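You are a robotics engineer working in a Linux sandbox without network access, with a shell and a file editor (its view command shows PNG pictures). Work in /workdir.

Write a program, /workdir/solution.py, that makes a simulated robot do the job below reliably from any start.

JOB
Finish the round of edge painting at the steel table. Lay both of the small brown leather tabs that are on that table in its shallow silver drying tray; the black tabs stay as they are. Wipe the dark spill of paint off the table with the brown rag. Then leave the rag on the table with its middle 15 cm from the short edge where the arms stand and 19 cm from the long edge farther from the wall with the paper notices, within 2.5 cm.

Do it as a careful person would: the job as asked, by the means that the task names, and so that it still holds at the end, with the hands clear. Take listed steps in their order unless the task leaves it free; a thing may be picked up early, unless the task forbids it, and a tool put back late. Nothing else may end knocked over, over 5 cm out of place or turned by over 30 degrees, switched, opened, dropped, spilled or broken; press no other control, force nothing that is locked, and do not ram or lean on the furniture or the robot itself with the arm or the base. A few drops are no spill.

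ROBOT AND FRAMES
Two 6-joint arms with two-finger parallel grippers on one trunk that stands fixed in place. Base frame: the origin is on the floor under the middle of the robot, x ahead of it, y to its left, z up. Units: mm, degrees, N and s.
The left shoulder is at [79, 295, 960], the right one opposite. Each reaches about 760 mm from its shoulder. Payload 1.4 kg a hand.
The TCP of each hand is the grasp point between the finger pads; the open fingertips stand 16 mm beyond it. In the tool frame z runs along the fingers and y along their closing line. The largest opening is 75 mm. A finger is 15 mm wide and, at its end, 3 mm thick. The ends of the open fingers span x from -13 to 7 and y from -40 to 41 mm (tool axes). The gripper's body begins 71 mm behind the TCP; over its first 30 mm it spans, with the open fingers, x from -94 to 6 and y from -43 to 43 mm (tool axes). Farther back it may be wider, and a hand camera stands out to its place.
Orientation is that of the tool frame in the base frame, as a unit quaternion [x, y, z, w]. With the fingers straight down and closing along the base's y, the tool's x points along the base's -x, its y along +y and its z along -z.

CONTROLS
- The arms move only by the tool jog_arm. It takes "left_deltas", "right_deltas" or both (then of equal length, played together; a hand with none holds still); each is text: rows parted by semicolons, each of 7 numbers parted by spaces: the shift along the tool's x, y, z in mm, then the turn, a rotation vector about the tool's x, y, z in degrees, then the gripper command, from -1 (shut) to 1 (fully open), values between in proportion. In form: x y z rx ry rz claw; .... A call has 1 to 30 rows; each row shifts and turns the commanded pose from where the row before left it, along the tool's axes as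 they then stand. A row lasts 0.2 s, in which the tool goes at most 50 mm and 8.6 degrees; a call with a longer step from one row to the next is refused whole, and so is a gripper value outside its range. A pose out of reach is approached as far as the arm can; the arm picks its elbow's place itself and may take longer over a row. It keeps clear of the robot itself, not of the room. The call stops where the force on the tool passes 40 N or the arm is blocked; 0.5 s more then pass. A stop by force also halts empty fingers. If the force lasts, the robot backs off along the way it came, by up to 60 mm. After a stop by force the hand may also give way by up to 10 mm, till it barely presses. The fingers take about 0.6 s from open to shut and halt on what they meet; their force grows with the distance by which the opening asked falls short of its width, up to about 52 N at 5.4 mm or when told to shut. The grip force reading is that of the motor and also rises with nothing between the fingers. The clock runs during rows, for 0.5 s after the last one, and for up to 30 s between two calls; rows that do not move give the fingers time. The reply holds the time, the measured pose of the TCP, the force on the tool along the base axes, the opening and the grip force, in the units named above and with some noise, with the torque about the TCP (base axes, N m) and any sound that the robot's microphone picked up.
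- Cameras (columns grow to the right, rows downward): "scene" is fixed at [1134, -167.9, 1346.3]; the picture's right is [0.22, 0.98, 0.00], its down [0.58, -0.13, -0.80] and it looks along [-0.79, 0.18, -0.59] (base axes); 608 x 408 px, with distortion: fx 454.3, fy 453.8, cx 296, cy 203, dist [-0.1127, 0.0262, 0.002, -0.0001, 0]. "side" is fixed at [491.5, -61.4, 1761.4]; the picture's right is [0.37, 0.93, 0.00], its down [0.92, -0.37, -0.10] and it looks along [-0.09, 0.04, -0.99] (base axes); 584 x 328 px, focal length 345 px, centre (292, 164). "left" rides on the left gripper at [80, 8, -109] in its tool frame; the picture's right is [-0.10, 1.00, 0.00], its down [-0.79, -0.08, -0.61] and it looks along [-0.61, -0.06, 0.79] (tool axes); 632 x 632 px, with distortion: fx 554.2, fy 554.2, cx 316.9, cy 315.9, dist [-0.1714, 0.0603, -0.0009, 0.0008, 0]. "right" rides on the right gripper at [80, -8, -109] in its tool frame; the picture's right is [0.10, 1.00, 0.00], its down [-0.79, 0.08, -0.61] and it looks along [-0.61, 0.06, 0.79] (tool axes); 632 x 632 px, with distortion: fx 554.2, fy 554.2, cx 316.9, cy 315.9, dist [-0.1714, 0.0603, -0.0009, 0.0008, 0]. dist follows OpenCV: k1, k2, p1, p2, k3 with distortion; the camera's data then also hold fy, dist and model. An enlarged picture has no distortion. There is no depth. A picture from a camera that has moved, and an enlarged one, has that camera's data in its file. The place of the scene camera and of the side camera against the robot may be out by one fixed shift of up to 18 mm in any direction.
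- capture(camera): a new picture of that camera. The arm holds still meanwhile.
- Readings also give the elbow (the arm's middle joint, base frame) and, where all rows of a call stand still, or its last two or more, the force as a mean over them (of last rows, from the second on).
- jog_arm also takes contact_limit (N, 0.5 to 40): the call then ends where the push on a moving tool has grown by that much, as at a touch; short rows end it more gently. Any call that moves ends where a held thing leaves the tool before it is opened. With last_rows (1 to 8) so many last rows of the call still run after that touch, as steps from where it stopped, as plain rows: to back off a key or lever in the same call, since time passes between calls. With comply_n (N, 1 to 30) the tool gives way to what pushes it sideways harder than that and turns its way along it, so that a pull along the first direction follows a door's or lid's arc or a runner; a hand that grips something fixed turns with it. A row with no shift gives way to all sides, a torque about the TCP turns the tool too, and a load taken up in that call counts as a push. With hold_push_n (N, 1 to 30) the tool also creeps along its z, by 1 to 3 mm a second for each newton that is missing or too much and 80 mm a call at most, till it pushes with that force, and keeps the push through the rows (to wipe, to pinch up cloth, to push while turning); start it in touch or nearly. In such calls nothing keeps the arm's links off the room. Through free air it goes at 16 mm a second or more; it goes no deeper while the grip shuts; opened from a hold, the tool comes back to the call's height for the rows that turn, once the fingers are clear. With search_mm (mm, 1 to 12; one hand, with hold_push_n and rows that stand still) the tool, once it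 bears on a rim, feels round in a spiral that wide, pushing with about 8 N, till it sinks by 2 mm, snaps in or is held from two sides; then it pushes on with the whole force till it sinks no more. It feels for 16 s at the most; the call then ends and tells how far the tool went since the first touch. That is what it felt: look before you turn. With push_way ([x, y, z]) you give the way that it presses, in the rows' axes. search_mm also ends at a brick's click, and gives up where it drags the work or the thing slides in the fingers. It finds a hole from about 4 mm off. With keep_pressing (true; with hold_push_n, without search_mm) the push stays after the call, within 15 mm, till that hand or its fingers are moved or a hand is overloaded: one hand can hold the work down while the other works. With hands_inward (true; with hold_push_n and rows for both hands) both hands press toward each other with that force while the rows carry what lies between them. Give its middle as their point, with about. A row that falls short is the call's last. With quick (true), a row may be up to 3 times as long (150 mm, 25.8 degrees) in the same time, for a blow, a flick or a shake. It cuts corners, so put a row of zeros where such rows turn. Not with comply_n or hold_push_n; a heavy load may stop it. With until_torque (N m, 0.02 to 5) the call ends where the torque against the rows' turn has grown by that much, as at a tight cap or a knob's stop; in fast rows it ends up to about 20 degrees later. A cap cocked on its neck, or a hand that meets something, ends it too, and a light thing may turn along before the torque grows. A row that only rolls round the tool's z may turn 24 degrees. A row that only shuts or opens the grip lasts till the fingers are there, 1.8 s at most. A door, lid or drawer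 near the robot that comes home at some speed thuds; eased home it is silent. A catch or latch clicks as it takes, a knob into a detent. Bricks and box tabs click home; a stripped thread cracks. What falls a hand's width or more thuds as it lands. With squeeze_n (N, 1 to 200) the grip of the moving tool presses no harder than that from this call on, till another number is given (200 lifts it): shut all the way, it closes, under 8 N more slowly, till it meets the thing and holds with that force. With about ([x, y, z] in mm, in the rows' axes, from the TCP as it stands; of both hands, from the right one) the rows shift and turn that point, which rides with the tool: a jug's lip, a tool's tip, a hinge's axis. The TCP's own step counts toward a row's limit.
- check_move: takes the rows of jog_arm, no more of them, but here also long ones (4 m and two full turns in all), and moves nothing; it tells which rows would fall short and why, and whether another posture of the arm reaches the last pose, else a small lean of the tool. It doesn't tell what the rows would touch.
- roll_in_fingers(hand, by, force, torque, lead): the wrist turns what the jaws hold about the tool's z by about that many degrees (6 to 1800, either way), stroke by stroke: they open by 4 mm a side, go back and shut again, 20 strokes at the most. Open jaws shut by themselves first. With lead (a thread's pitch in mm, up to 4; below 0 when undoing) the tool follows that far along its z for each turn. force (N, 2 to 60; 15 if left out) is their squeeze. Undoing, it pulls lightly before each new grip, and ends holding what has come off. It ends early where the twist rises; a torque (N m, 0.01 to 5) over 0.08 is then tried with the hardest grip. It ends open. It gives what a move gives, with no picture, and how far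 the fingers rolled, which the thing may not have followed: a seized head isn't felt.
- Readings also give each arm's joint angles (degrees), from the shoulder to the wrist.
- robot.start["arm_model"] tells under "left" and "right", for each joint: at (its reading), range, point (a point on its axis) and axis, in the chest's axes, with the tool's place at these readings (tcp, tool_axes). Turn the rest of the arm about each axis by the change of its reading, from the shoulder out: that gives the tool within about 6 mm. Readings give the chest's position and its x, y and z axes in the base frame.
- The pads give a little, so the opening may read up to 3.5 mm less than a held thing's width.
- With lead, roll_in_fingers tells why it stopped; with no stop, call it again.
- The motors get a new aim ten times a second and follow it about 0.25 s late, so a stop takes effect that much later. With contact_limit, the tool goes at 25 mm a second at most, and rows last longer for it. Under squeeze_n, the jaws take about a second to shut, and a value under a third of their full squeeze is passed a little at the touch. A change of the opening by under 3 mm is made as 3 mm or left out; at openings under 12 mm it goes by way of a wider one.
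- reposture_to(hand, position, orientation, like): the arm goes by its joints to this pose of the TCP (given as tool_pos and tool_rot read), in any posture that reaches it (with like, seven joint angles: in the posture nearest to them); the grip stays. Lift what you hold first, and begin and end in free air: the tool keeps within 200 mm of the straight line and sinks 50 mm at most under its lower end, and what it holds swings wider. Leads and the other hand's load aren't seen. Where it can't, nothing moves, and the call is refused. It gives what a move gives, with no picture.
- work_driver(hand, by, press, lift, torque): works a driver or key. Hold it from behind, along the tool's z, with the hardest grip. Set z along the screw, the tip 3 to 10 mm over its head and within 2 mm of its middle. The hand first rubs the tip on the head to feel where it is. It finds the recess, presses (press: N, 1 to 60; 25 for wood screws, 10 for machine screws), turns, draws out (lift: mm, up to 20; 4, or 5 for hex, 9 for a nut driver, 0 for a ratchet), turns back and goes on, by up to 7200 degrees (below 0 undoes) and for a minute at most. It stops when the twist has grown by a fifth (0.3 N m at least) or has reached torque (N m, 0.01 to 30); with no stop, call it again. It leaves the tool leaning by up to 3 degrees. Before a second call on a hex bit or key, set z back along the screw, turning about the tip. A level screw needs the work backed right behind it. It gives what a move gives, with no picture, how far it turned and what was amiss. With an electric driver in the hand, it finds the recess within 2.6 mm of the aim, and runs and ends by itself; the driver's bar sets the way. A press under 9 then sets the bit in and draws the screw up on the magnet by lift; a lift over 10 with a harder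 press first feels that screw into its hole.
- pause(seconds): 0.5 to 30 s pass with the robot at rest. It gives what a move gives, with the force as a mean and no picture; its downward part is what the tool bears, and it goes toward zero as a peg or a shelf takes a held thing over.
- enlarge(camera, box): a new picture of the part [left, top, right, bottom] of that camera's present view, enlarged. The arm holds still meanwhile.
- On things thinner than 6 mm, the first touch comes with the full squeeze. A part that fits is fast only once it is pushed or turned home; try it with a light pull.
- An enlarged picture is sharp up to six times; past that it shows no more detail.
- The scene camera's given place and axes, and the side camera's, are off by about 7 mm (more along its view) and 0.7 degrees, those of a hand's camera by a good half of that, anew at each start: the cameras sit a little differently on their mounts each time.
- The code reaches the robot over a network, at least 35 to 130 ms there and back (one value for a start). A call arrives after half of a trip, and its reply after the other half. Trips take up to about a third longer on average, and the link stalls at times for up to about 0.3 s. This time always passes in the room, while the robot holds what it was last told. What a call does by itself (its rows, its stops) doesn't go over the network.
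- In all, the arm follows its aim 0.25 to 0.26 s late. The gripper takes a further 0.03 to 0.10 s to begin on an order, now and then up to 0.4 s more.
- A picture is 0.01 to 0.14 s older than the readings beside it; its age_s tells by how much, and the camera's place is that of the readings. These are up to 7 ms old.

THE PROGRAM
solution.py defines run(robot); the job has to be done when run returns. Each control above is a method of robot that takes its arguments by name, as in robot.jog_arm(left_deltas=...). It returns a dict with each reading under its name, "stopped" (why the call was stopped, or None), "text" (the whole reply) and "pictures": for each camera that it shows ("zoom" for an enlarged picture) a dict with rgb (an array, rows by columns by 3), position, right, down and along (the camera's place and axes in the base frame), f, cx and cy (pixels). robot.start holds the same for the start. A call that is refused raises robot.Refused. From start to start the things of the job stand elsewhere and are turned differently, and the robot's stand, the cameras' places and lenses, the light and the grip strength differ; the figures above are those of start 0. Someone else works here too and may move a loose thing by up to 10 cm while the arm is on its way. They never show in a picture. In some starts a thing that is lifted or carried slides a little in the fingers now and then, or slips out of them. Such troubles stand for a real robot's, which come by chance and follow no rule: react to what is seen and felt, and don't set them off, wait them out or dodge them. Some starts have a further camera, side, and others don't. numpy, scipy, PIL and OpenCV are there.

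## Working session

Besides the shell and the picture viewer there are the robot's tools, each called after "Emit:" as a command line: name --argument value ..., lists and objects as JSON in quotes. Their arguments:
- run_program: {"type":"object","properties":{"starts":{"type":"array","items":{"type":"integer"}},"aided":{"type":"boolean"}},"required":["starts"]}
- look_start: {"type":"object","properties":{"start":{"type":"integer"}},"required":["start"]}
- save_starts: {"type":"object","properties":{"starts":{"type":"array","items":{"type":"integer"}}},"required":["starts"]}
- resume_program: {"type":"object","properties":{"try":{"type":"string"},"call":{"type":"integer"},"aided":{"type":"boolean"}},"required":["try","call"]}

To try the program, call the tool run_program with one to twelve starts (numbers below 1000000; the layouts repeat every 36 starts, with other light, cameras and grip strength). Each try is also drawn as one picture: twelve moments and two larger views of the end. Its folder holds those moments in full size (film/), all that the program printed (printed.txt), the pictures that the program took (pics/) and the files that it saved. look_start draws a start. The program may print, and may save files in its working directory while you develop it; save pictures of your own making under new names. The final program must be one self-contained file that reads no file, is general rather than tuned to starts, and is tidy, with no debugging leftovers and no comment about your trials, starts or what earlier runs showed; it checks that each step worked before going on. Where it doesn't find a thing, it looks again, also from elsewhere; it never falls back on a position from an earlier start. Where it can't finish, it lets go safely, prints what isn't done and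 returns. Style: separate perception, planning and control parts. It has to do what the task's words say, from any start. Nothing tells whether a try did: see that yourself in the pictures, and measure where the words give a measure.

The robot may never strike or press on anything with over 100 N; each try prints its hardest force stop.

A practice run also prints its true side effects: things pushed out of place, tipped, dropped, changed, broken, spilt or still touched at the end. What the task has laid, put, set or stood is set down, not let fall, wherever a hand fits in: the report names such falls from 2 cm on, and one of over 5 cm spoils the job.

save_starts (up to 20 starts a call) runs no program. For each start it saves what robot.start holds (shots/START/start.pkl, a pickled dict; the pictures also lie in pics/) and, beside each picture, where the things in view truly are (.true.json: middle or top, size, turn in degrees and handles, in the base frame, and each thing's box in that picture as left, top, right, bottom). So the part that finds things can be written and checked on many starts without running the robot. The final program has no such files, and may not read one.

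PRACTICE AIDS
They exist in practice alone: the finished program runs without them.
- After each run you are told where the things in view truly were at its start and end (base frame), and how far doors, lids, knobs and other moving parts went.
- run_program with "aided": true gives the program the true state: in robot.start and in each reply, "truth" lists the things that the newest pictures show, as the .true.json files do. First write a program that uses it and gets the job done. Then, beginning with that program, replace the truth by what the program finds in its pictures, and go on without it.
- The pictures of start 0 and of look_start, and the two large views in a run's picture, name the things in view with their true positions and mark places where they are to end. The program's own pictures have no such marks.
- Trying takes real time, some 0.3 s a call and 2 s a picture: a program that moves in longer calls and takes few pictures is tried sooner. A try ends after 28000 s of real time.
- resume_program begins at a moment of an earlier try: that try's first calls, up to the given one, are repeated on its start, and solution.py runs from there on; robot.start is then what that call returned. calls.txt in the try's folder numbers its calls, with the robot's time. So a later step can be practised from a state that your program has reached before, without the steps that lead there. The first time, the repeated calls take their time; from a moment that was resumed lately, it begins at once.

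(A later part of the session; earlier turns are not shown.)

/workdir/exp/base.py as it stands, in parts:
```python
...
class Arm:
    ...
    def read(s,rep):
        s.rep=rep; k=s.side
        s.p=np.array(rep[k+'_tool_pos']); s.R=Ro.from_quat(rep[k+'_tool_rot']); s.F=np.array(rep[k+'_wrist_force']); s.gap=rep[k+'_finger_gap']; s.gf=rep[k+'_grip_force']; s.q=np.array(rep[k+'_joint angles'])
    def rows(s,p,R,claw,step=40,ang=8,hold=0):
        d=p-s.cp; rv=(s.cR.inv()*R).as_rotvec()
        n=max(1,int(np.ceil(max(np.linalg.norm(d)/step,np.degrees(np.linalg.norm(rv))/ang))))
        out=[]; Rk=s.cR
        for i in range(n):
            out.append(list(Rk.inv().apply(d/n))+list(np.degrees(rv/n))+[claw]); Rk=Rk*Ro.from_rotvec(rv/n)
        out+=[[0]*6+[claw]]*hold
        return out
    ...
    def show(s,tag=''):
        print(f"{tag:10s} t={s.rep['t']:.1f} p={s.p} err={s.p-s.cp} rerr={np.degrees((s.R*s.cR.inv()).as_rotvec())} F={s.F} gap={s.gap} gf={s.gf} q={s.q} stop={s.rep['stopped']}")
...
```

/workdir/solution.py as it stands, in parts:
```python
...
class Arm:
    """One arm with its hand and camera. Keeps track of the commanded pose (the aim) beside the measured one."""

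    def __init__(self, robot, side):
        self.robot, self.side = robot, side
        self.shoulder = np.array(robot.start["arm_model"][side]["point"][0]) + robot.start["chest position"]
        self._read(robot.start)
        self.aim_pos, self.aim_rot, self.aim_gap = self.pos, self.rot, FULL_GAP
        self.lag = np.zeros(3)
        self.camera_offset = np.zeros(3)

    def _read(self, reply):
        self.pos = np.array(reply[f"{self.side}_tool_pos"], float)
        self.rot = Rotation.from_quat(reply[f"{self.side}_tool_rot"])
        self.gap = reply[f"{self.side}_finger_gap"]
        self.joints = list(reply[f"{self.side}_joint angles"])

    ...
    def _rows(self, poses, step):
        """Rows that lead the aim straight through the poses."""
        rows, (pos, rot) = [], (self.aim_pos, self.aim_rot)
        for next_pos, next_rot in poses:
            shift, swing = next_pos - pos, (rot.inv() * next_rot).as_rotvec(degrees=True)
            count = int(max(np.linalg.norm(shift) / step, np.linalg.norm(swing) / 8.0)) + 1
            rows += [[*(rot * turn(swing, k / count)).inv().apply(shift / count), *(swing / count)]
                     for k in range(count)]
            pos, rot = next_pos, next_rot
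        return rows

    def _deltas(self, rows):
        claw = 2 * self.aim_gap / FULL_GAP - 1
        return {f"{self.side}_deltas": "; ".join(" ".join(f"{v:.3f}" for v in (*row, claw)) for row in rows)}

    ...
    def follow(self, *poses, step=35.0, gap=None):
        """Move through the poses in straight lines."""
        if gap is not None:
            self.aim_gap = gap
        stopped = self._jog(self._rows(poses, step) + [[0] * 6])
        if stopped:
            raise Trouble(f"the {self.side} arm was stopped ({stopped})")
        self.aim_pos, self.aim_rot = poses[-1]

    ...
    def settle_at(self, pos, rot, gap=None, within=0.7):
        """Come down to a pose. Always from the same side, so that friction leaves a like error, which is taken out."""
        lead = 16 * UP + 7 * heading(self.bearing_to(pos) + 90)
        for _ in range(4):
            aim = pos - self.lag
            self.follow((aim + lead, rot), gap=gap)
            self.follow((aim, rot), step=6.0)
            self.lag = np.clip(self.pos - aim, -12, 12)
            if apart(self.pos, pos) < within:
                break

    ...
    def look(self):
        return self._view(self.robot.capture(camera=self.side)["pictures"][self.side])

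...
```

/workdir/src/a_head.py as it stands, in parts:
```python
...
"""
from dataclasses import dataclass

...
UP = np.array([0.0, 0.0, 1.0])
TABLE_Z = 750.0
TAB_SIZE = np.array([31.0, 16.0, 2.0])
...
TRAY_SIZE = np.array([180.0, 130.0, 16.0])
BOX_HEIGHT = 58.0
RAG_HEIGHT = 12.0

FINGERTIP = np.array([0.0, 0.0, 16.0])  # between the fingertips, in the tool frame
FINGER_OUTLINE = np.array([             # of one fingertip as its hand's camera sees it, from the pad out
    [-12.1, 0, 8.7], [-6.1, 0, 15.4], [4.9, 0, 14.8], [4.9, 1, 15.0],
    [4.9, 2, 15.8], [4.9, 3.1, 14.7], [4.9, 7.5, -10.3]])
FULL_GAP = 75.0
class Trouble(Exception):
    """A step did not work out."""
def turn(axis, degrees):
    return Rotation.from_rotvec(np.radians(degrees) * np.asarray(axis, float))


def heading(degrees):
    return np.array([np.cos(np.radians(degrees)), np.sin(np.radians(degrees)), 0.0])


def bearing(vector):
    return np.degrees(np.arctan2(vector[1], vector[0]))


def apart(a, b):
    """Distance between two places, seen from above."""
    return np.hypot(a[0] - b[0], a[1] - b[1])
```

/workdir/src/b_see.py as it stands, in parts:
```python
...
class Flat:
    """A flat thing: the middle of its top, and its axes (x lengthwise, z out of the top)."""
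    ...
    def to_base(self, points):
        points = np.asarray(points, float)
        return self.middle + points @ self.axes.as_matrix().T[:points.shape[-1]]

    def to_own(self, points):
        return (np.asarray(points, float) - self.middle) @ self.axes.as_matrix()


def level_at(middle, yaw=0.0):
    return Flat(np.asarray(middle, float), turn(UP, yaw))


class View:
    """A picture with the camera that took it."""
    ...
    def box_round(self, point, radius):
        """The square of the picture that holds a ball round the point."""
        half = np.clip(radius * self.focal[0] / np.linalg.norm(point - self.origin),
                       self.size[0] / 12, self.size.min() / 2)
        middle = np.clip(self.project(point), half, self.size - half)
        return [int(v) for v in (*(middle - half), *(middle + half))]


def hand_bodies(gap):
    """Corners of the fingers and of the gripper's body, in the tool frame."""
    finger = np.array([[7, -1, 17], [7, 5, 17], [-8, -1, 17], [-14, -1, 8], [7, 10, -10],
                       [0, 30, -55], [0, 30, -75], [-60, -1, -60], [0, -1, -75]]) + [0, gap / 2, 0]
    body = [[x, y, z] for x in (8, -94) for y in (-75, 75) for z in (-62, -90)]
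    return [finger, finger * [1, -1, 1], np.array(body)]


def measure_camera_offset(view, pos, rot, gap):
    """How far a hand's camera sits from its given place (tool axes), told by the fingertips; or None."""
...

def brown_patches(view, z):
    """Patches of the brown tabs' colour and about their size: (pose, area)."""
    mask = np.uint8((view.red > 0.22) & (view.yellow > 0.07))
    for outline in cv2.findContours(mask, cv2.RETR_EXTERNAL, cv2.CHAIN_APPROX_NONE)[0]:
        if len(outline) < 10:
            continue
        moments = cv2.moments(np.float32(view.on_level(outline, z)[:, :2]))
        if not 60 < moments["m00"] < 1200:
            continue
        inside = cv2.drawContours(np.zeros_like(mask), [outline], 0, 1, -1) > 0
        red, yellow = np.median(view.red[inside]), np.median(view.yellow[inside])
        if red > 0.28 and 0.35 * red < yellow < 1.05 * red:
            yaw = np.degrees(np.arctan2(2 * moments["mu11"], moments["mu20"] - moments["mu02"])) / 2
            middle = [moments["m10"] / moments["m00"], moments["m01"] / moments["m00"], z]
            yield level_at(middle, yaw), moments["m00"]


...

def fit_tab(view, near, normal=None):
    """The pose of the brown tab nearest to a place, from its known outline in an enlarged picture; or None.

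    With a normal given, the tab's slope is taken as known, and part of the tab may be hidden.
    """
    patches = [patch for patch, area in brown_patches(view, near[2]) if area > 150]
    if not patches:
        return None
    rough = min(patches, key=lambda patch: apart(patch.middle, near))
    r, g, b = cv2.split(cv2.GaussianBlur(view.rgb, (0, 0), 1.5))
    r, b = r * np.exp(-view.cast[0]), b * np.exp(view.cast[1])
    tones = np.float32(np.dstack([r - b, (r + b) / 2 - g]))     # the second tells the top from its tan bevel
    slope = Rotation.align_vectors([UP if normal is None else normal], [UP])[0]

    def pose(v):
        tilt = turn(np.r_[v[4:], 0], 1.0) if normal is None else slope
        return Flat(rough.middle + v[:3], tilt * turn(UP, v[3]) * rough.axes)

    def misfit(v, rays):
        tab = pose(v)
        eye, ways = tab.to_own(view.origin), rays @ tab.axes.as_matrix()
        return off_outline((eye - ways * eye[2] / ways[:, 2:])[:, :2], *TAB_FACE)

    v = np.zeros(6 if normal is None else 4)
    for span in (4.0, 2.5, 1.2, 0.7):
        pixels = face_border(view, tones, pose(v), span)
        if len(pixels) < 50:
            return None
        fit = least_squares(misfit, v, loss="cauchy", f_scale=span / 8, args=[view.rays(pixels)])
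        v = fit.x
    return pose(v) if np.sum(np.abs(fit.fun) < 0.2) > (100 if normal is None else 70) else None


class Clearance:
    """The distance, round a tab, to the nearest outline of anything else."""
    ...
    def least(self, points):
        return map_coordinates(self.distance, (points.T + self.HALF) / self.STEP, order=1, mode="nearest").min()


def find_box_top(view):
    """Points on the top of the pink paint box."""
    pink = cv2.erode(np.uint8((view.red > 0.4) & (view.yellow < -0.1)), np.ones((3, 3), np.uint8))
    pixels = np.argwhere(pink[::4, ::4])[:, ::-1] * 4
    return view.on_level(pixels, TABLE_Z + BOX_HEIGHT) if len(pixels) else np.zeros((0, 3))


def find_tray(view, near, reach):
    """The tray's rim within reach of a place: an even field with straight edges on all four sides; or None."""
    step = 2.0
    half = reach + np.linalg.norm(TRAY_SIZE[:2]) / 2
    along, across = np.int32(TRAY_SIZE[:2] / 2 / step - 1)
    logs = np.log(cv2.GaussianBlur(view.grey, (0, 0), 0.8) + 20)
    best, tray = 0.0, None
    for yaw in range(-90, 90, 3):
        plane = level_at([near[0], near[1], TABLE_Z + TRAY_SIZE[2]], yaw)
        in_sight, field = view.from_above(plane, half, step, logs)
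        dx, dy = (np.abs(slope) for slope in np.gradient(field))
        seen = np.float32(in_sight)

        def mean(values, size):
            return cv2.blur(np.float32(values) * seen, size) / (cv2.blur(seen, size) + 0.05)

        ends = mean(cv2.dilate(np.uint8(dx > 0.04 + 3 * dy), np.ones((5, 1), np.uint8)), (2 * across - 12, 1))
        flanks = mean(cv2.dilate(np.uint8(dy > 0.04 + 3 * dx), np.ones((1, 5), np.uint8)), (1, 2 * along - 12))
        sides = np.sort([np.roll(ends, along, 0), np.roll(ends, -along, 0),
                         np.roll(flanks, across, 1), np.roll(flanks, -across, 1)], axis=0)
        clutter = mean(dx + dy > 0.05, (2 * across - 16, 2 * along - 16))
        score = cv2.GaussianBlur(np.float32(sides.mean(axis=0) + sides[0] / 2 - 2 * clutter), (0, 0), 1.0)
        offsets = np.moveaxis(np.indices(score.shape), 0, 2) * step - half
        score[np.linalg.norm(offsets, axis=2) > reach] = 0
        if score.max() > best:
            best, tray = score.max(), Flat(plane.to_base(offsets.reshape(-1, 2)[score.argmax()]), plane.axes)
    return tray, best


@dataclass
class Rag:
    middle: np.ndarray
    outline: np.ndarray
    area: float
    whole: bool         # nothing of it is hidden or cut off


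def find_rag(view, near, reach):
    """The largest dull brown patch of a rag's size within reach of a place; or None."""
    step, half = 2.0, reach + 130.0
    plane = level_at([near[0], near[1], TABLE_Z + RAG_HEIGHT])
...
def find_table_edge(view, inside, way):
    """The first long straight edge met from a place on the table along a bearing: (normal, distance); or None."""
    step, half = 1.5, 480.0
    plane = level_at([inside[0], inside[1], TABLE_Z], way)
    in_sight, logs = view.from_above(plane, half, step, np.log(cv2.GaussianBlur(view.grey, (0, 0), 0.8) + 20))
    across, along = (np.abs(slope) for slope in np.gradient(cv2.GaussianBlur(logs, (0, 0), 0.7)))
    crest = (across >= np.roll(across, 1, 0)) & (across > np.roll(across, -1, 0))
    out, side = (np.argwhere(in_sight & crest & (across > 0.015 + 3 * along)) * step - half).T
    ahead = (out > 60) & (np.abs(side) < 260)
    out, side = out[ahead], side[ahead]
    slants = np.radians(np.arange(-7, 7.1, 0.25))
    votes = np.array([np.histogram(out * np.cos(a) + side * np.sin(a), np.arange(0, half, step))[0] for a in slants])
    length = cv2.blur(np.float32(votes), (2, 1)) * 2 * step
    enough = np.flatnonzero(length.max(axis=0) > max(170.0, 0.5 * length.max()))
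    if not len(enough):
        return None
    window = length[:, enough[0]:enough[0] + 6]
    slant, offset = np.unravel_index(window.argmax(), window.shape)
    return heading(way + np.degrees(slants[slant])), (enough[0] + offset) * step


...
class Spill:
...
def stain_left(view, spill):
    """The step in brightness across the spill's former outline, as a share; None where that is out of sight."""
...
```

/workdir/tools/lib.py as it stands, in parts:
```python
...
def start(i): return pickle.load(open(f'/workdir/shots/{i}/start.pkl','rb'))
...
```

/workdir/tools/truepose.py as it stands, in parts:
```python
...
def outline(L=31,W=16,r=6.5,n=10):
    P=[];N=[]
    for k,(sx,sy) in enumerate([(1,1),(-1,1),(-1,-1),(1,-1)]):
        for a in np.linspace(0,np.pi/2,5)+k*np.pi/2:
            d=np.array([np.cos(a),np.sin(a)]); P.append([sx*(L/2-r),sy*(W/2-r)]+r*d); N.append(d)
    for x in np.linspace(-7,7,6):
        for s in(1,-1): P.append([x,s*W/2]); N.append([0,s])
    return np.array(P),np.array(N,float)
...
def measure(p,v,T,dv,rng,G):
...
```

```bash
cd /workdir && cp -r src /tmp/src_ctx2 && python3 - <<'E'
import re
p='src/a_head.py'; s=open(p).read()
s=s.replace('''RAG_HEIGHT = 12.0
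''','''RAG_HEIGHT = 12.0
RAG_PLACE = {180: 150.0, 90: 190.0}     # bearing of a table edge (the arms', the one away from the wall): distance
WORK_AREA = np.array([520.0, 0.0, TABLE_Z])
WORK_RADIUS = 420.0
CLEAR_Z = TABLE_Z + 100.0               # from here up, a hand passes over all that is on the table
''')
open(p,'w').write(s)

p='src/b_see.py'; s=open(p).read()
s=s.replace('''def brown_patches(view, z):
    """Patches of the brown tabs' colour and about their size: (pose, area)."""''','''def brown_patches(view, z=TABLE_Z + TAB_SIZE[2], least_area=100):
    """Rough poses of the patches that have the brown tabs' colour and about their size."""''')
s=s.replace('''if not 60 < moments["m00"] < 1200:''','''if not least_area < moments["m00"] < 1200:''')
s=s.replace('''            yield level_at(middle, yaw), moments["m00"]''','''            yield level_at(middle, yaw)''')
s=s.replace('''def fit_tab(view, near, normal=None):
    """The pose of the brown tab nearest to a place, from its known outline in an enlarged picture; or None.

    With a normal given, the tab's slope is taken as known, and part of the tab may be hidden.
    """
    patches = [patch for patch, area in brown_patches(view, near[2]) if area > 150]
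    if not patches:
        return None
    rough = min(patches, key=lambda patch: apart(patch.middle, near))
''','''def nearest_patch(view, place, reach):
    patches = [patch for patch in brown_patches(view, place[2]) if apart(patch.middle, place) < reach]
    return min(patches, key=lambda patch: apart(patch.middle, place), default=None)


def fit_tab(view, guess, same_slope):
    """The pose of a brown tab, from its known outline in an enlarged picture; or None.

    Where the slope is taken over from the guess, part of the tab may be hidden.
    """
    rough = nearest_patch(view, guess.middle, np.inf)
    if rough is None:
        return None
    if (guess.axes.inv() * rough.axes).as_matrix()[0, 0] < 0:
        rough.axes = turn(UP, 180) * rough.axes
''')
s=s.replace('''Rotation.align_vectors([UP if normal is None else normal], [UP])[0]''','''Rotation.align_vectors([guess.normal], [UP])[0]''')
s=s.replace('''tilt = turn(np.r_[v[4:], 0], 1.0) if normal is None else slope''','''tilt = slope if same_slope else turn(np.r_[v[4:], 0], 1.0)''')
s=s.replace('''np.zeros(6 if normal is None else 4)''','''np.zeros(4 if same_slope else 6)''')
s=s.replace('''(100 if normal is None else 70)''','''(70 if same_slope else 100)''')
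s=s.replace('''    best, tray = 0.0, None
''','''    best, tray = 0.65, None
''').replace('''    return tray, best
''','''    return tray


def lies_in(tray, place):
    return np.all(np.abs(tray.to_own(place)[:2]) < TRAY_SIZE[:2] / 2 - 10)
''')
s=s.replace('''    whole: bool         # nothing of it is hidden or cut off
''','''    whole: bool         # nothing of it is hidden or cut off

    def depth_at(self, place):
        """How far a place lies inside the outline."""
        return cv2.pointPolygonTest(np.float32(self.outline[:, :2]), (float(place[0]), float(place[1])), True)
''')
s=s.replace('''    """The first long straight edge met from a place on the table along a bearing: (normal, distance); or None."""''','''    """The distance from a place on the table to the first long straight edge at about that bearing; or None."""''')
s=s.replace('''    window = length[:, enough[0]:enough[0] + 6]
    slant, offset = np.unravel_index(window.argmax(), window.shape)
    return heading(way + np.degrees(slants[slant])), (enough[0] + offset) * step
''','''    return (enough[0] + length[:, enough[0]:enough[0] + 6].max(axis=0).argmax()) * step


def rag_to_edges(view, near):
    """The distances from the rag's middle to the table's edges that this picture tells, by the edge's bearing."""
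    rag = find_rag(view, near, 180)
    if rag is None or not rag.whole:
        return {}
    distances = {way: find_table_edge(view, rag.middle, way) for way in RAG_PLACE}
    return {way: distance for way, distance in distances.items() if distance is not None}
''')
open(p,'w').write(s)
E
cat > src/c_plan.py <<'E'
# ------------------------------------------------------------------ planning

FINGERS_DOWN = Rotation.from_quat([0, 1, 0, 0])
LEANS = (0, 6, 12, 18, 24, 30, 36)


def hand_rot(yaw, lean=0.0, toward=None):
    """Fingers down and turned by yaw; their tips swung out by lean, toward that bearing or else straight ahead."""
    return turn(heading((yaw if toward is None else toward) + 90), -lean) * turn(UP, yaw) * FINGERS_DOWN


def poses_on(spot, tool_point, yaw, toward=None, leans=LEANS):
    """Poses that put a point of the tool frame on a spot, the most upright first."""
    rots = [hand_rot(yaw, lean, toward) for lean in leans]
    return [(spot - rot.apply(tool_point), rot) for rot in rots]


def in_sight_at(distance):
    """The point of the tool frame that the hand's camera sees at that distance, well clear of the fingers."""
    return np.array([80.0, 0.0, -109.0]) + distance * np.array([-0.36, 0.0, 0.93])


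def search_spots(near, shoulder):
    """Spots for a hand to look at: the likeliest, then all of its side of the work area, outward from there."""
    grid = [WORK_AREA + [x, y, 0] for x in (-140, 0, 140) for y in range(-420, 421, 140)]
    grid = [spot for spot in grid if apart(spot, shoulder) < 720]
    return [np.array([near[0], near[1], TABLE_Z])] + sorted(grid, key=lambda spot: apart(spot, near))


@dataclass
class Pinch:
    """A way to take a tab, in the tab's own axes."""
    yaw: float          # of the hand
    spot: np.ndarray    # of the middle between the fingertips
    gap: float
    width: float        # of the tab between the fingers
    margin: float
    lean: float = 0.0

    @property
    def tool_point(self):
        """The middle between the parts of the fingertips that meet the tab."""
        return FINGERTIP + [min(self.lean / 4, 3.0), 0, 0]

    def pose(self, tab, height):
        """The tool's pose with the fingertips this high over the tab's underside."""
        rot = tab.axes * hand_rot(self.yaw, self.lean)
        return tab.to_base([*self.spot, height - TAB_SIZE[2]]) - rot.apply(self.tool_point), rot

    def miss(self, tab, pos, rot):
        """How far the fingertips are from their place: along the pads, and across."""
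        off = tab.to_own(pos + rot.apply(self.tool_point)) - [*self.spot, 0]
        return np.abs(turn(UP, -self.yaw).apply(off)[:2])


def finger_room(clearance, start, out, along):
    """The best distance of one open finger from the tab's side, and the margin that it has there."""
    best = (-np.inf, 0.0)
    for distance in np.arange(2.0, 5.1, 0.5):
        swept = np.array([start + out * d + along * s
                          for d in np.arange(1.0, distance + 3.6, 0.5) for s in np.linspace(-5.5, 5.5, 12)])
        best = max(best, (min(distance, clearance.least(swept)) - 0.05 * abs(distance - 3.5), distance))
    return best


def plan_pinch(tab, yaw, clearance, box_top):
    """The pinch with the most room for the fingers, with the hand turned by yaw against the tab."""
    by_sides = yaw % 180 == 0
    width = TAB_SIZE[1] if by_sides else TAB_SIZE[0]
    along, out = heading(yaw)[:2], heading(yaw + 90)[:2]
    pinches = []
    for slide in (0, -2, 2, -4, 4, -6, 6) if by_sides else (0,):
        (room_a, a), (room_b, b) = (finger_room(clearance, along * slide + way * width / 2, way, along)
                                    for way in (out, -out))
        pinch = Pinch(yaw, along * slide + out * (a - b) / 2, width + a + b, width,
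                      min(room_a, room_b, 3.5) - 0.12 * abs(slide) - (0 if by_sides else 1.5))
        pos, rot = pinch.pose(tab, 0.0)
        x, y, _ = ((box_top - pos) @ rot.as_matrix()).T
        if np.any((x > -65) & (x < 10) & (np.abs(y) < pinch.gap / 2 + 20)):
            pinch.margin -= 4.0
        pinches.append(pinch)
    return max(pinches, key=lambda pinch: pinch.margin)


def plan_pinches(tab, clearance, box_top, arm_bearing):
    """Ways to take the tab that the wrist can turn to, the best first."""
    pinches = []
    for yaw in (0, 90, 180, 270):
        twist = abs((bearing(tab.axes.apply(heading(yaw))) - arm_bearing + 180) % 360 - 180)
        if twist < 108:
            pinch = plan_pinch(tab, yaw, clearance, box_top)
            pinches += [replace(pinch, lean=lean, margin=pinch.margin - 0.003 * (twist + lean ** 2))
                        for lean in LEANS[:-1]]
    return sorted(pinches, key=lambda pinch: -pinch.margin)


def free_spot_in(tray, laid, shoulder):
    """A spot on the tray's floor, on its middle line, away from the tabs that lie there."""
    spots = [tray.to_base([x, 0, 2 - TRAY_SIZE[2]]) for x in range(-40, 41, 10)]
    return max(spots, key=lambda spot: min([45] + [apart(spot, tray.to_base(tab)) for tab in laid])
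               - 0.1 * apart(spot, shoulder))


def carry_path(start, end, box_middle):
    """Poses from one to the other at the same height: straight, but round the paint box."""
    (pos, rot), (end_pos, end_rot) = start, end
    swing = (rot.inv() * end_rot).as_rotvec(degrees=True)
    path = []
    for share in np.arange(1, 8) / 8:
        place = pos + share * (end_pos - pos)
        if box_middle is not None:
            place = place + heading(bearing(place - box_middle)) * max(135 - apart(place, box_middle), 0)
        path.append((place, rot * turn(swing, share)))
    return path + [end]


def wipe_strokes(spill):
    """Places for the rag's middle: to and fro over the spill, in lanes side by side, to end beyond it."""
    lanes = (0, 0, -14, -14, 14, 14) * 2
    return [spill.middle + [lane, 60 * (-1) ** k, 0] for k, lane in enumerate(lanes)] + [spill.middle + [0, 115, 0]]


def shift_to_place(measures):
    """The shift that brings the rag to its place, from several cameras' measures, the surest first; or None."""
    shift = np.zeros(3)
    for way, wanted in RAG_PLACE.items():
        distances = np.array([measure[way] for measure in measures if way in measure])
        if not len(distances):
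            return None
        agree = np.abs(distances - distances[:, None]) < 25
        shift += heading(way) * (distances[agree[agree.sum(axis=1).argmax()]].mean() - wanted)
    return shift


E
sed -i 's/^from dataclasses import dataclass$/from dataclasses import dataclass, replace/' src/a_head.py
cat > src/d_arm.py <<'E'
# ------------------------------------------------------------------- control

class Camera:
    """A fixed camera. Its offset is a correction of its given place."""

    def __init__(self, robot, name):
        self.robot, self.name = robot, name
        self.offset = np.zeros(3)

    def _view(self, picture, cast=None):
        return View(picture, self.offset, cast)

    def look(self):
        return self._view(self.robot.capture(camera=self.name)["pictures"][self.name])

    def look_closer(self, view, point, radius):
        reply = self.robot.enlarge(camera=self.name, box=view.box_round(point, radius))
        return self._view(reply["pictures"]["zoom"], view.cast)


class HandCamera(Camera):
    """A camera that rides on a hand. Its offset is in the tool's axes."""

    def __init__(self, arm):
        super().__init__(arm.robot, arm.side)
        self.arm = arm
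        self.calibrated = False

    def _view(self, picture, cast=None):
        arm = self.arm
        bodies = [arm.pos + arm.rot.apply(body) for body in hand_bodies(arm.gap)]
        return View(picture, arm.rot.apply(self.offset), cast, bodies)

    def calibrate(self):
        """Find the offset from the fingertips, where they stand out from what is behind them."""
        if not self.calibrated:
            offset = measure_camera_offset(self.look(), self.arm.pos, self.arm.rot, self.arm.gap)
            if offset is not None:
                self.offset, self.calibrated = offset, True


class Arm:
    """One arm with its hand and camera. Keeps track of the commanded pose (the aim) beside the measured one."""

    def __init__(self, robot, side):
        self.robot, self.side = robot, side
        self.shoulder = np.array(robot.start["arm_model"][side]["point"][0]) + robot.start["chest position"]
        self._read(robot.start)
        self.aim_pos, self.aim_rot, self.aim_gap = self.pos, self.rot, FULL_GAP
        self.lag = np.zeros(3)
        self.pushing = False
        self.camera = HandCamera(self)

    def _read(self, reply):
        self.pos = np.array(reply[f"{self.side}_tool_pos"], float)
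        self.rot = Rotation.from_quat(reply[f"{self.side}_tool_rot"])
        self.gap = reply[f"{self.side}_finger_gap"]
        self.joints = list(reply[f"{self.side}_joint angles"])

    @property
    def tip(self):
        return self.pos + self.rot.apply(FINGERTIP)

    @property
    def holding(self):
        return self.aim_gap == 0 and self.gap > 3

    def bearing_to(self, place):
        return bearing(place - self.shoulder)

    def _rows(self, poses, step, swing_step=8.0):
        """Rows that lead the aim straight through the poses."""
        rows, (pos, rot) = [], (self.aim_pos, self.aim_rot)
        for next_pos, next_rot in poses:
            shift, swing = next_pos - pos, (rot.inv() * next_rot).as_rotvec(degrees=True)
            count = int(max(np.linalg.norm(shift) / step, np.linalg.norm(swing) / swing_step)) + 1
            rows += [[*(rot * turn(swing, k / count)).inv().apply(shift / count), *(swing / count)]
                     for k in range(count)]
            pos, rot = next_pos, next_rot
        return rows

    def _deltas(self, rows):
        claw = 2 * self.aim_gap / FULL_GAP - 1
        return {f"{self.side}_deltas": "; ".join(" ".join(f"{v:.3f}" for v in (*row, claw)) for row in rows)}

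    def _jog(self, rows, **options):
        for first in range(0, len(rows), 30):
            reply = self.robot.jog_arm(**self._deltas(rows[first:first + 30]), **options)
            self._read(reply)
            if reply["stopped"]:
                self.aim_pos, self.aim_rot = self.pos, self.rot
                raise Trouble(f"the {self.side} arm was {reply['stopped']}")

    def can_follow(self, *poses):
        """Whether the arm reaches the poses, with some reach to spare."""
        farther = [(pos + 12 * heading(self.bearing_to(pos)), rot) for pos, rot in poses]
        return "every row is in reach" in self.robot.check_move(**self._deltas(self._rows(farther, 120, 30)))["text"]

    def follow(self, *poses, step=35.0, gap=None, **options):
        """Move through the poses in straight lines."""
        if gap is not None:
            self.aim_gap = gap
        self._jog(self._rows(poses, step) + [[0] * 6], **options)
        self.aim_pos, self.aim_rot = poses[-1]

    def shift(self, by, step=35.0, **options):
        self.follow((self.aim_pos + by, self.aim_rot), step=step, **options)

    def set_gap(self, gap, **options):
        self.aim_gap = gap
        self._jog([[0] * 6] * 6, **options)

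    def rise(self):
        """Go up clear of the things on the table, drawing in a little, as the reach shrinks with height."""
        if self.aim_pos[2] < TABLE_Z + 50:
            self.shift(UP * (TABLE_Z + 55 - self.aim_pos[2]), step=12.0)
        if self.aim_pos[2] < CLEAR_Z:
            self.shift((UP - 0.25 * heading(self.bearing_to(self.pos))) * (CLEAR_Z + 5 - self.aim_pos[2]))

    def travel(self, choices, gap=FULL_GAP):
        """Go, over the things on the table, to the first of these poses that is in reach; tell whether one was."""
        self.rise()
        for pos, rot in choices:
            route = [(pos + UP * max(CLEAR_Z - pos[2], 0), rot), (pos, rot)]
            if self.can_follow(*route):
                self.follow(*route, gap=gap)
                return True
        return False

    def point_camera(self, spot, distance, yaw=None, gap=FULL_GAP):
        """Bring the hand's camera to that distance from a spot; tell whether it got there."""
        toward = self.bearing_to(spot)
        return self.travel(poses_on(spot, in_sight_at(distance), toward if yaw is None else yaw, toward), gap)

    def park(self):
        """Go up and aside, out of the other arm's and the cameras' way."""
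        self.rise()
        place = self.shoulder + [190, 120 * np.sign(self.shoulder[1]), 50]
        self.follow((place, hand_rot(0)), gap=FULL_GAP)

    def settle_at(self, pos, rot, gap=None, within=0.7):
        """Come down to a pose. Always from the same side, so that friction leaves a like error, which is taken out."""
        lead = 16 * UP + 7 * heading(self.bearing_to(pos) + 90)
        for _ in range(4):
            aim = pos - self.lag
            self.follow((aim + lead, rot), gap=gap)
            self.follow((aim, rot), step=6.0)
            self.lag = np.clip(self.pos - aim, -12, 12)
            if apart(self.pos, pos) < within:
                break

    def touch_down(self, press, way=-UP):
        """Go down in small steps until the hand, held up by something, falls that far behind its aim."""
        free = (self.aim_pos - self.pos) @ way
        while (self.aim_pos - self.pos) @ way < free + press:
            if self.tip[2] < TABLE_Z - 25:
                raise Trouble(f"the {self.side} hand felt nothing under it")
            self.shift(way * 3.0, step=2.0)

    def push_down(self, force):
        """Begin to bear on what the fingers touch; the robot then sets the height of the aim by itself."""
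        self.pushing = True
        self.set_gap(self.aim_gap, hold_push_n=force)

    def let_go(self):
        """Open the hand, setting down first what it holds, and rise."""
        if self.holding and not self.pushing and self.tip[2] > TABLE_Z + 8:
            self.shift(-6 * UP, step=3.0)
            self.touch_down(press=7)
        if self.pushing:
            self.shift(8 * UP, step=2.0)
            self.set_gap(60)
            self.shift(70 * UP, step=12.0)
            self.aim_pos, self.pushing = self.pos, False
            self._read(self.robot.reposture_to(hand=self.side, position=self.aim_pos.tolist(),
                                               orientation=self.aim_rot.as_quat().tolist(), like=self.joints))
        elif self.holding:
            self.set_gap(self.gap + 9)
        self.rise()


E
cat > src/e_job.py <<'E'
def look_around(arm, near, fixed_cameras=()):
    """Ever new views of the table: (camera, view, where to search it, how far round there)."""
    for camera in fixed_cameras:
        yield camera, camera.look(), WORK_AREA, WORK_RADIUS
    for spot in search_spots(near, arm.shoulder):
        if arm.point_camera(spot, 330):
            yield arm.camera, arm.camera.look(), spot, 170.0


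class TabWork:
    """Lays the brown tabs in the tray."""
    COUNT = 2
    CARRY_HEIGHT = 44.0     # of the fingertips over the table

    def __init__(self, arm, fixed_cameras):
        self.arm, self.fixed_cameras = arm, fixed_cameras
        self.tray = None
        self.box_middle = None
        self.likely_place = WORK_AREA - [140, 0, 0]

    def run(self):
        for _ in range(12):
            try:
                laid = self.tabs_in_tray()
                if len(laid) >= self.COUNT:
                    return
                self.pick_up(*self.find_loose_tab())
                self.lay_in_tray(laid)
            except Trouble as trouble:
                print(f"Tabs: {trouble}.")
                self.arm.let_go()
        raise Trouble("not both brown tabs are in the tray")

    def tabs_in_tray(self):
        """Find the tray anew, and the brown tabs in it, in its own axes."""
        near = WORK_AREA if self.tray is None else self.tray.middle
        for camera, view, spot, reach in look_around(self.arm, near, self.fixed_cameras):
            tray = find_tray(view, spot, reach)
            if tray is None:
                continue
            self.tray = tray
            patches = brown_patches(camera.look_closer(view, tray.middle, 115))
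            laid = [tray.to_own(patch.middle) for patch in patches if lies_in(tray, patch.middle)]
            box_top = find_box_top(view)
            if len(box_top):
                self.box_middle = np.median(box_top, axis=0)
            if not self.arm.camera.calibrated:
                self.calibrate_over_tray(camera)
            return laid
        raise Trouble("the tray was not found")

    def calibrate_over_tray(self, finder):
        """Over the tray's plain floor, set the hand's camera by the fingertips, and the tray's finder by that one."""
        arm = self.arm
        toward = arm.bearing_to(self.tray.middle)
        for back, gap in ((45, 45), (60, 35), (30, 55)):
            spot = self.tray.middle - back * heading(toward) + 50 * UP
            if arm.travel(poses_on(spot, FINGERTIP, toward, leans=LEANS[3:]), gap):
                arm.camera.calibrate()
                tray = find_tray(arm.camera.look(), self.tray.middle, 45)
                if tray is not None:
                    if finder is not arm.camera:
                        finder.offset += tray.middle - self.tray.middle
                    self.tray = tray
            if arm.camera.calibrated:
                break

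    def see_tab(self, guess, reach, same_slope=False):
        """The hand's view, and the tab within reach of the guess, or None."""
        camera = self.arm.camera
        view = camera.look()
        patch = nearest_patch(view, guess.middle, reach)
        if patch is None:
            return view, None
        return view, fit_tab(camera.look_closer(view, patch.middle, 24), Flat(patch.middle, guess.axes), same_slope)

    def see_again(self, tab, same_slope):
        view, seen = self.see_tab(tab, 15, same_slope)
        if seen is None:
            raise Trouble("the tab is not to be seen where it was")
        return view, seen

    def find_loose_tab(self):
        """A brown tab outside the tray, with a near view of it."""
        for _, view, spot, _ in look_around(self.arm, self.likely_place):
            patches = [patch for patch in brown_patches(view) if not lies_in(self.tray, patch.middle)]
            for patch in sorted(patches, key=lambda patch: apart(patch.middle, spot)):
                for swing in (0, 45):
                    if self.arm.point_camera(patch.middle, 225, self.arm.bearing_to(patch.middle) + swing):
                        near_view, tab = self.see_tab(patch, 45)
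                        if tab is not None and not lies_in(self.tray, tab.middle):
                            self.likely_place = tab.middle
                            return near_view, tab
        raise Trouble("no further brown tab was found")

    def pick_up(self, view, tab):
        arm = self.arm
        box_top = find_box_top(view)
        pinches = plan_pinches(tab, Clearance(view, tab), box_top, arm.bearing_to(tab.middle))
        pinch = next((p for p in pinches if arm.can_follow(*(p.pose(tab, h) for h in (85, 45, 0)))), None)
        if pinch is None:
            raise Trouble("a brown tab is out of reach")
        arm.follow(pinch.pose(tab, 85), pinch.pose(tab, 50), gap=pinch.width + 15)
        view, tab = self.see_again(tab, same_slope=False)
        pinch = replace(plan_pinch(tab, pinch.yaw, Clearance(view, tab), box_top), lean=pinch.lean)
        for _ in range(5):
            arm.settle_at(*pinch.pose(tab, 12), gap=pinch.gap)
            _, tab = self.see_again(tab, same_slope=True)
            if np.all(pinch.miss(tab, arm.pos, arm.rot) < [2.0, 1.0]):
                break
        else:
            raise Trouble("the fingers did not get over the tab")
        arm.touch_down(press=8, way=-tab.normal)
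        arm.shift(-4 * tab.normal, step=1.0, gap=0, squeeze_n=12)
        arm.set_gap(0)
        if abs(arm.gap - pinch.width + 1.2) > 2.5:
            raise Trouble("the fingers missed the tab")
        arm.shift(tab.normal * (TABLE_Z + self.CARRY_HEIGHT + 22 - arm.tip[2]), step=8.0)
        if not arm.holding or nearest_patch(arm.camera.look(), arm.tip, 20) is None:
            raise Trouble("the tab did not come up with the hand")

    def lay_in_tray(self, laid):
        arm = self.arm
        try:
            for _ in range(3):
                tray = self.tray
                self.carry_over(free_spot_in(tray, laid, arm.shoulder))
                found = (find_tray(camera.look(), tray.middle, 130) for camera in self.fixed_cameras)
                self.tray = next(filter(None, found), tray)
                if apart(self.tray.middle, tray.middle) < 15:
                    break
            if not arm.holding:
                raise Trouble("the tab slipped out of the fingers")
        except Trouble:
            self.likely_place = arm.tip
            raise
        arm.shift(UP * (TABLE_Z + 22 - arm.tip[2]), step=6.0)
        arm.let_go()

    def carry_over(self, spot):
        """Carry the tab, low, to over a spot."""
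        arm = self.arm
        hover = np.array([spot[0], spot[1], TABLE_Z + self.CARRY_HEIGHT + 4])
        for end in poses_on(hover, FINGERTIP, arm.bearing_to(spot)):
            path = carry_path((arm.aim_pos, arm.aim_rot), end, self.box_middle)
            if arm.can_follow(*path):
                return arm.follow(*path, step=20.0)
        raise Trouble("the tray is out of reach")


class RagWork:
    """Wipes up the spill, and leaves the rag at its place."""
    PUSH = 8.0

    def __init__(self, arm, fixed_cameras):
        self.arm, self.fixed_cameras = arm, fixed_cameras
        self.rag_middle = WORK_AREA

    def find_rag(self):
        for _, view, spot, reach in look_around(self.arm, self.rag_middle, self.fixed_cameras):
            rag = find_rag(view, spot, reach)
            if rag is not None:
                self.rag_middle = rag.middle
                return
        raise Trouble("the rag was not found")

    def find_spill(self):
        """The spill, with the pose from which the hand's camera sees it well; or None."""
        arm = self.arm
        beside_rag = self.rag_middle + 100 * heading(bearing(arm.shoulder * [0, 1, 0]))
        for _, view, spot, reach in look_around(arm, beside_rag):
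            arm.camera.calibrate()
            hint = find_spill(view, spot, reach)
            if hint is not None and arm.point_camera(hint.middle, 250, yaw=0):
                view = arm.camera.look()
                spill = find_spill(view, hint.middle, 40)
                if spill is not None and spill.evidence > 0.75 and (stain_left(view, spill) or 0) > 0.06:
                    return spill, (arm.aim_pos, arm.aim_rot)
        return None

    def take_rag(self):
        """Pinch the rag at its middle and bear on it; tell where that middle is from the aim."""
        arm = self.arm
        rag = None
        if arm.point_camera(self.rag_middle, 330, yaw=0):
            rag = find_rag(arm.camera.look(), self.rag_middle, 150)
        if rag is None or not rag.whole:
            self.find_rag()
            if not arm.point_camera(self.rag_middle, 330, yaw=0):
                raise Trouble("the rag is out of reach")
            rag = find_rag(arm.camera.look(), self.rag_middle, 150)
            if rag is None:
                raise Trouble("the rag is not to be seen from the hand")
        self.rag_middle = rag.middle
        if not arm.travel(poses_on(rag.middle + 45 * UP, FINGERTIP, 0, arm.bearing_to(rag.middle), LEANS[:4]), 60):
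            raise Trouble("the rag is out of reach")
        rag = find_rag(arm.camera.look(), self.rag_middle, 100)
        if rag is None or rag.depth_at(arm.tip) < 15:
            raise Trouble("the rag is no longer under the hand")
        arm.shift(-20 * UP, step=6.0)
        arm.touch_down(press=7)
        arm.push_down(self.PUSH)
        arm.set_gap(0, hold_push_n=self.PUSH, squeeze_n=200)
        arm.set_gap(0, hold_push_n=self.PUSH)
        if not arm.holding:
            raise Trouble("the fingers got no hold of the rag")

    def drag_to(self, place):
        """Slide the rag over the table, bearing on it, till its middle is at that place."""
        arm = self.arm
        by = (place - self.rag_middle) * [1, 1, 0]
        if not arm.can_follow((arm.aim_pos + by, arm.aim_rot)):
            raise Trouble("the rag's way leads out of reach")
        self.rag_middle = self.rag_middle + by
        arm.shift(by, step=15.0, hold_push_n=self.PUSH)
        if not arm.holding:
            raise Trouble("the rag slipped out of the fingers")

    def wipe(self):
        arm = self.arm
        self.find_rag()
        found = self.find_spill()
        if found is None:
            raise Trouble("the spill was not found, so it is not wiped up")
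        spill, viewpoint = found
        for _ in range(6):
            try:
                self.take_rag()
                for place in wipe_strokes(spill):
                    self.drag_to(place)
                arm.let_go()
                arm.travel([viewpoint])
                left = stain_left(arm.camera.look(), spill)
                if left is not None and left < 0.03:
                    return
            except Trouble as trouble:
                print(f"Wiping: {trouble}.")
                arm.let_go()
        raise Trouble("the spill may not be wiped up fully")

    def measure_rag(self):
        """The shift that the rag still needs. The arm ends parked."""
        arm = self.arm
        measures = []
        for distance in (400, 460):
            if arm.point_camera(self.rag_middle + [-70, 35, 0], distance, yaw=0):
                measures = [rag_to_edges(arm.camera.look(), self.rag_middle)]
                if shift_to_place(measures) is not None:
                    break
        arm.park()
        measures += [rag_to_edges(camera.look(), self.rag_middle) for camera in self.fixed_cameras]
        shift = shift_to_place(measures)
        if shift is None:
            self.find_rag()
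            raise Trouble("the rag's distances from the table's edges could not be measured")
        return shift

    def leave_rag(self):
        for _ in range(7):
            try:
                shift = self.measure_rag()
                if np.linalg.norm(shift) < 11:
                    return
                self.take_rag()
                self.drag_to(self.rag_middle + shift)
            except Trouble as trouble:
                print(f"Placing the rag: {trouble}.")
            self.arm.let_go()
        raise Trouble("the rag may not lie at its place")


def run(robot):
    left, right = Arm(robot, "left"), Arm(robot, "right")
    fixed_cameras = [Camera(robot, name) for name in ("scene", "side") if name in robot.start["pictures"]]
    tabs, rag = TabWork(right, fixed_cameras), RagWork(left, fixed_cameras)
    not_done = []
    for step in (left.park, tabs.run, right.park, rag.wipe, rag.leave_rag, left.park):
        try:
            step()
        except (Trouble, robot.Refused) as trouble:
            not_done.append(str(trouble))
    print("Not done: " + "; ".join(not_done) + "." if not_done else "Done.")
E
cat > exp/dev.py <<'E'


# ---- development wrapper (not part of the final program)
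import pickle as _pk, time as _time
np.set_printoptions(precision=1,suppress=True,linewidth=200)
_LOG=open('trace.txt','w'); _ST={'t':0,'n':0,'truth':[]}
def T(*a):
    print(f"[{_ST['n']:3d} {_ST['t']:6.1f}]",*a,file=_LOG,flush=True)
def tr(name): return [t for t in _ST['truth'] if t['name']==name]
class Spy:
    def __init__(s,r): s._r=r; s.start=r.start; s.Refused=r.Refused
    def __getattr__(s,k):
        f=getattr(s._r,k)
        def g(**kw):
            rep=f(**kw); _ST['n']+=1
            if 't' in rep: _ST['t']=rep['t']
            if rep.get('truth'): _ST['truth']=rep['truth']
            if k=='check_move' and 'every row is in reach' not in rep['text']: T('   check:',rep['text'][:110])
            if rep.get('stopped'): T('   STOP',rep['text'][:400])
            elif k=='jog_arm' and ('thud' in rep['text'] or 'sound' in rep['text'] or 'short' in rep['text']): T('   NOTE',rep['text'][:600])
            return rep
        return g
def _fmt(x):
    if isinstance(x,Flat): n=x.normal; return f"Flat({x.middle} yaw {bearing(x.axes.apply([1,0,0])):.0f} tilt {np.degrees(n[:2])})"
    if isinstance(x,Rag): return f"Rag({x.middle} {x.area:.0f} {x.whole})"
    if isinstance(x,Spill): return f"Spill({x.middle} ev {x.evidence:.2f})"
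    if isinstance(x,Pinch): return f"Pinch(yaw {x.yaw} spot {x.spot} gap {x.gap} m {x.margin:.1f} lean {x.lean})"
    if isinstance(x,(list,tuple)): return '['+', '.join(_fmt(v) for v in x[:3])+']'
    if isinstance(x,float): return f"{x:.3f}"
    if isinstance(x,View): return 'view'
    return str(x)
def _wrap(name):
    f=globals()[name]
    def g(*a,**k):
        r=f(*a,**k); T(name,'->',_fmt(r)); return r
    globals()[name]=g
for _n in 'find_tray fit_tab find_rag find_spill stain_left rag_to_edges measure_camera_offset plan_pinch shift_to_place'.split(): _wrap(_n)
def _wrapm(cls,name,show):
    f=getattr(cls,name)
    def g(self,*a,**k):
        try: r=f(self,*a,**k)
        except Trouble as e: T(name,'TROUBLE',e); raise
        T(name,show(self,r,*a)); return r
    setattr(cls,name,g)
_st=lambda a:f"tip {a.tip} lag {a.pos-a.aim_pos} gap {a.gap} lean {np.degrees(np.arccos(-a.rot.apply(UP)[2])):.0f}"
for _n in 'touch_down set_gap let_go travel'.split(): _wrapm(Arm,_n,lambda s,r,*a:f"{s.side} {_st(s)}")
_wrapm(Pinch,'miss',lambda s,r,tab,pos,rot:f"{r} h {tab.to_own(pos+rot.apply(s.tool_point))[2]+2:.1f}")
_wrapm(TabWork,'tabs_in_tray',lambda s,r:f"{r} box {s.box_middle}")
for _n in('pick_up','carry_over'): _wrapm(TabWork,_n,lambda s,r,*a:_st(s.arm))
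for _n in('take_rag','drag_to'): _wrapm(RagWork,_n,lambda s,r,*a:_st(s.arm)+f" rag {s.rag_middle}")
_run=run
def run(robot):
    _run(Spy(robot)); print('t',_ST['t'],'calls',_ST['n'])
E
cat > build.sh <<'E'
#!/bin/sh
cd /workdir && cat src/*.py $@ > solution.py && python3 -m py_compile solution.py && wc -l solution.py
E
chmod +x build.sh; ./build.sh exp/dev.py
```

```text
1081 solution.py
```

Emit:
run_program --starts '[0,5]'

```text
start 0: the program ran to its end; ended at 257 s after 273 calls; force stops 0; side effects: none; picture: runs/015_start0/film.png
truly, at the start (base frame, mm): leather tab middle [392.0, -85.0, 751.0], turned -90.0 degrees; drying tray middle [600.0, -245.0, 758.0], turned 0.0 degrees; leather tab middle [410.0, -10.0, 751.0], turned 156.0 degrees; wiping rag middle [436.0, 143.0, 760.0], its own corners [[357.0, 187.0, 759.0], [362.0, 91.0, 762.0], [510.0, 70.0, 757.0], [502.0, 163.0, 760.0]], 39% lying open; pink paint box flap middle [364.0, -152.0, 807.0], turned to -0.0 degrees (shut 0.0, open 115.0); edge paint box middle [360.0, -194.0, 788.0], turned -95.0 degrees; pink box roller middle [358.0, -224.0, 794.0], turned to 0.0 degrees (shut 0.0, open 360.0); leather tab middle [340.0, -68.0, 751.0], turned -58.0 degrees; leather tab middle [324.0, 7.0, 751.0], turned -88.0 degrees; leather tab middle [347.0, 14.0, 751.0], turned -66.0 degrees; round bamboo stand middle [374.0, -199.0, 759.0], turned -90.0 degrees; leather tab middle [370.0, 3.0, 751.0], turned -68.0 degrees; leather tab middle [419.0, -96.0, 754.0], turned -45.0 degrees; leather tab middle [425.0, -118.0, 755.0], turned -63.0 degrees; leather tab middle [423.0, -82.0, 753.0], turned -13.0 degrees; leather tab middle [432.0, -76.0, 759.0], turned 2.0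 degrees
truly, at the end (base frame, mm): leather tab middle [602.0, -242.0, 753.0], turned -82.0 degrees; drying tray middle [601.0, -241.0, 758.0], turned 0.0 degrees; leather tab middle [566.0, -235.0, 753.0], turned -172.0 degrees; wiping rag middle [446.0, 265.0, 760.0], its own corners [[369.0, 308.0, 759.0], [375.0, 209.0, 762.0], [521.0, 196.0, 762.0], [512.0, 288.0, 759.0]], 40% lying open; steel table top [930.0, 80.0, 750.0], turned -90.0 degrees; pink box roller middle [358.0, -224.0, 794.0], turned to 0.0 degrees (shut 0.0, open 360.0); edge paint box middle [360.0, -194.0, 788.0], turned -95.0 degrees; round bamboo stand middle [374.0, -199.0, 759.0], turned -90.0 degrees; pink paint box flap middle [364.0, -152.0, 807.0], turned to -0.0 degrees (shut 0.0, open 115.0); leather tab middle [444.0, -137.0, 755.0], turned -35.0 degrees; leather tab middle [460.0, -144.0, 761.0], turned 11.0 degrees; leather tab middle [470.0, -153.0, 753.0], turned 18.0 degrees; leather tab middle [484.0, -164.0, 753.0], turned -30.0 degrees; leather tab middle [425.0, -118.0, 755.0], turned -63.0 degrees; leather tab middle [473.0, -146.0, 759.0], turned -12.0 degrees; leather tab middle [468.0, -135.0, 757.0], turned -88.0 degrees
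truly, parts that move: pink paint box flap turns from 0 (shut) to 115 (open) degrees: -0 at the start, -0 to -0 on the way, -0 at the end; pink box roller turns from 0 (shut) to 360 (open) degrees: 0 at the start, 0 to 0 on the way, 0 at the end
Not done: the spill was not found, so it is not wiped up.
t 256.6 calls 273

start 5: the program ran to its end; ended at 839 s after 1251 calls; force stops 0; side effects: leather tab was let fall 2 cm into its place; picture: runs/015_start5/film.png
truly, at the start (base frame, mm): leather tab middle [367.0, -85.0, 751.0], turned -106.0 degrees; drying tray middle [600.0, -245.0, 758.0], turned 0.0 degrees; leather tab middle [422.0, -15.0, 751.0], turned -90.0 degrees; wiping rag middle [436.0, 143.0, 760.0], its own corners [[357.0, 187.0, 759.0], [362.0, 91.0, 762.0], [510.0, 70.0, 757.0], [502.0, 163.0, 760.0]], 39% lying open; steel table top [930.0, 80.0, 750.0], turned -90.0 degrees; pink paint box flap middle [364.0, -152.0, 807.0], turned to -0.0 degrees (shut 0.0, open 115.0); leather tab middle [340.0, -68.0, 751.0], turned -58.0 degrees; edge paint box middle [360.0, -194.0, 788.0], turned -95.0 degrees; pink box roller middle [358.0, -224.0, 794.0], turned to 0.0 degrees (shut 0.0, open 360.0); leather tab middle [324.0, 7.0, 751.0], turned -88.0 degrees; leather tab middle [346.0, 14.0, 751.0], turned -66.0 degrees; leather tab middle [370.0, 3.0, 751.0], turned -68.0 degrees; round bamboo stand middle [374.0, -198.0, 759.0], turned -90.0 degrees; leather tab middle [419.0, -96.0, 754.0], turned -45.0 degrees; leather tab middle [423.0, -82.0, 753.0], turned -13.0 degrees; leather tab middle [432.0, -75.0, 759.0], turned 2.0 degrees
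truly, at the end (base frame, mm): leather tab middle [530.0, -175.0, 757.0], turned -174.0 degrees; drying tray middle [600.0, -246.0, 758.0], turned 0.0 degrees; leather tab middle [566.0, -247.0, 753.0], turned -172.0 degrees; wiping rag middle [448.0, 270.0, 760.0], its own corners [[372.0, 314.0, 759.0], [375.0, 216.0, 765.0], [521.0, 199.0, 761.0], [515.0, 291.0, 759.0]], 40% lying open; steel table top [930.0, 80.0, 750.0], turned -90.0 degrees; pink box roller middle [358.0, -224.0, 794.0], turned to 0.0 degrees (shut 0.0, open 360.0); edge paint box middle [360.0, -194.0, 788.0], turned -95.0 degrees; round bamboo stand middle [374.0, -198.0, 759.0], turned -90.0 degrees; pink paint box flap middle [364.0, -152.0, 807.0], turned to -0.0 degrees (shut 0.0, open 115.0); leather tab middle [444.0, -137.0, 755.0], turned -35.0 degrees; leather tab middle [460.0, -144.0, 761.0], turned 11.0 degrees; leather tab middle [470.0, -153.0, 753.0], turned 18.0 degrees; leather tab middle [484.0, -164.0, 753.0], turned -29.0 degrees; leather tab middle [425.0, -118.0, 755.0], turned -62.0 degrees; leather tab middle [473.0, -146.0, 759.0], turned -12.0 degrees; leather tab middle [439.0, -123.0, 752.0], turned 10.0 degrees
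truly, parts that move: pink paint box flap turns from 0 (shut) to 115 (open) degrees: -0 at the start, -0 to -0 on the way, -0 at the end; pink box roller turns from 0 (shut) to 360 (open) degrees: 0 at the start, 0 to 0 on the way, 0 at the end
Tabs: the fingers did not get over the tab.
Tabs: the right arm was stopped in row 16 (right hand): the held thing left the tool; the commanded pose is now the measured one.
Tabs: the right arm was stopped in row 6 (right hand): the held thing left the tool; the commanded pose is now the measured one.
Tabs: the right arm was stopped in row 16 (right hand): the held thing left the tool; the commanded pose is now the measured one.
Tabs: no further brown tab was found.
Tabs: no further brown tab was found.
Tabs: no further brown tab was found.
Tabs: no further brown tab was found.
Tabs: no further brown tab was found.
Tabs: no further brown tab was found.
Tabs: no further brown tab was found.
Not done: not both brown tabs are in the tray; the spill was not found, so it is not wiped up.
t 838.7 calls 1251
```

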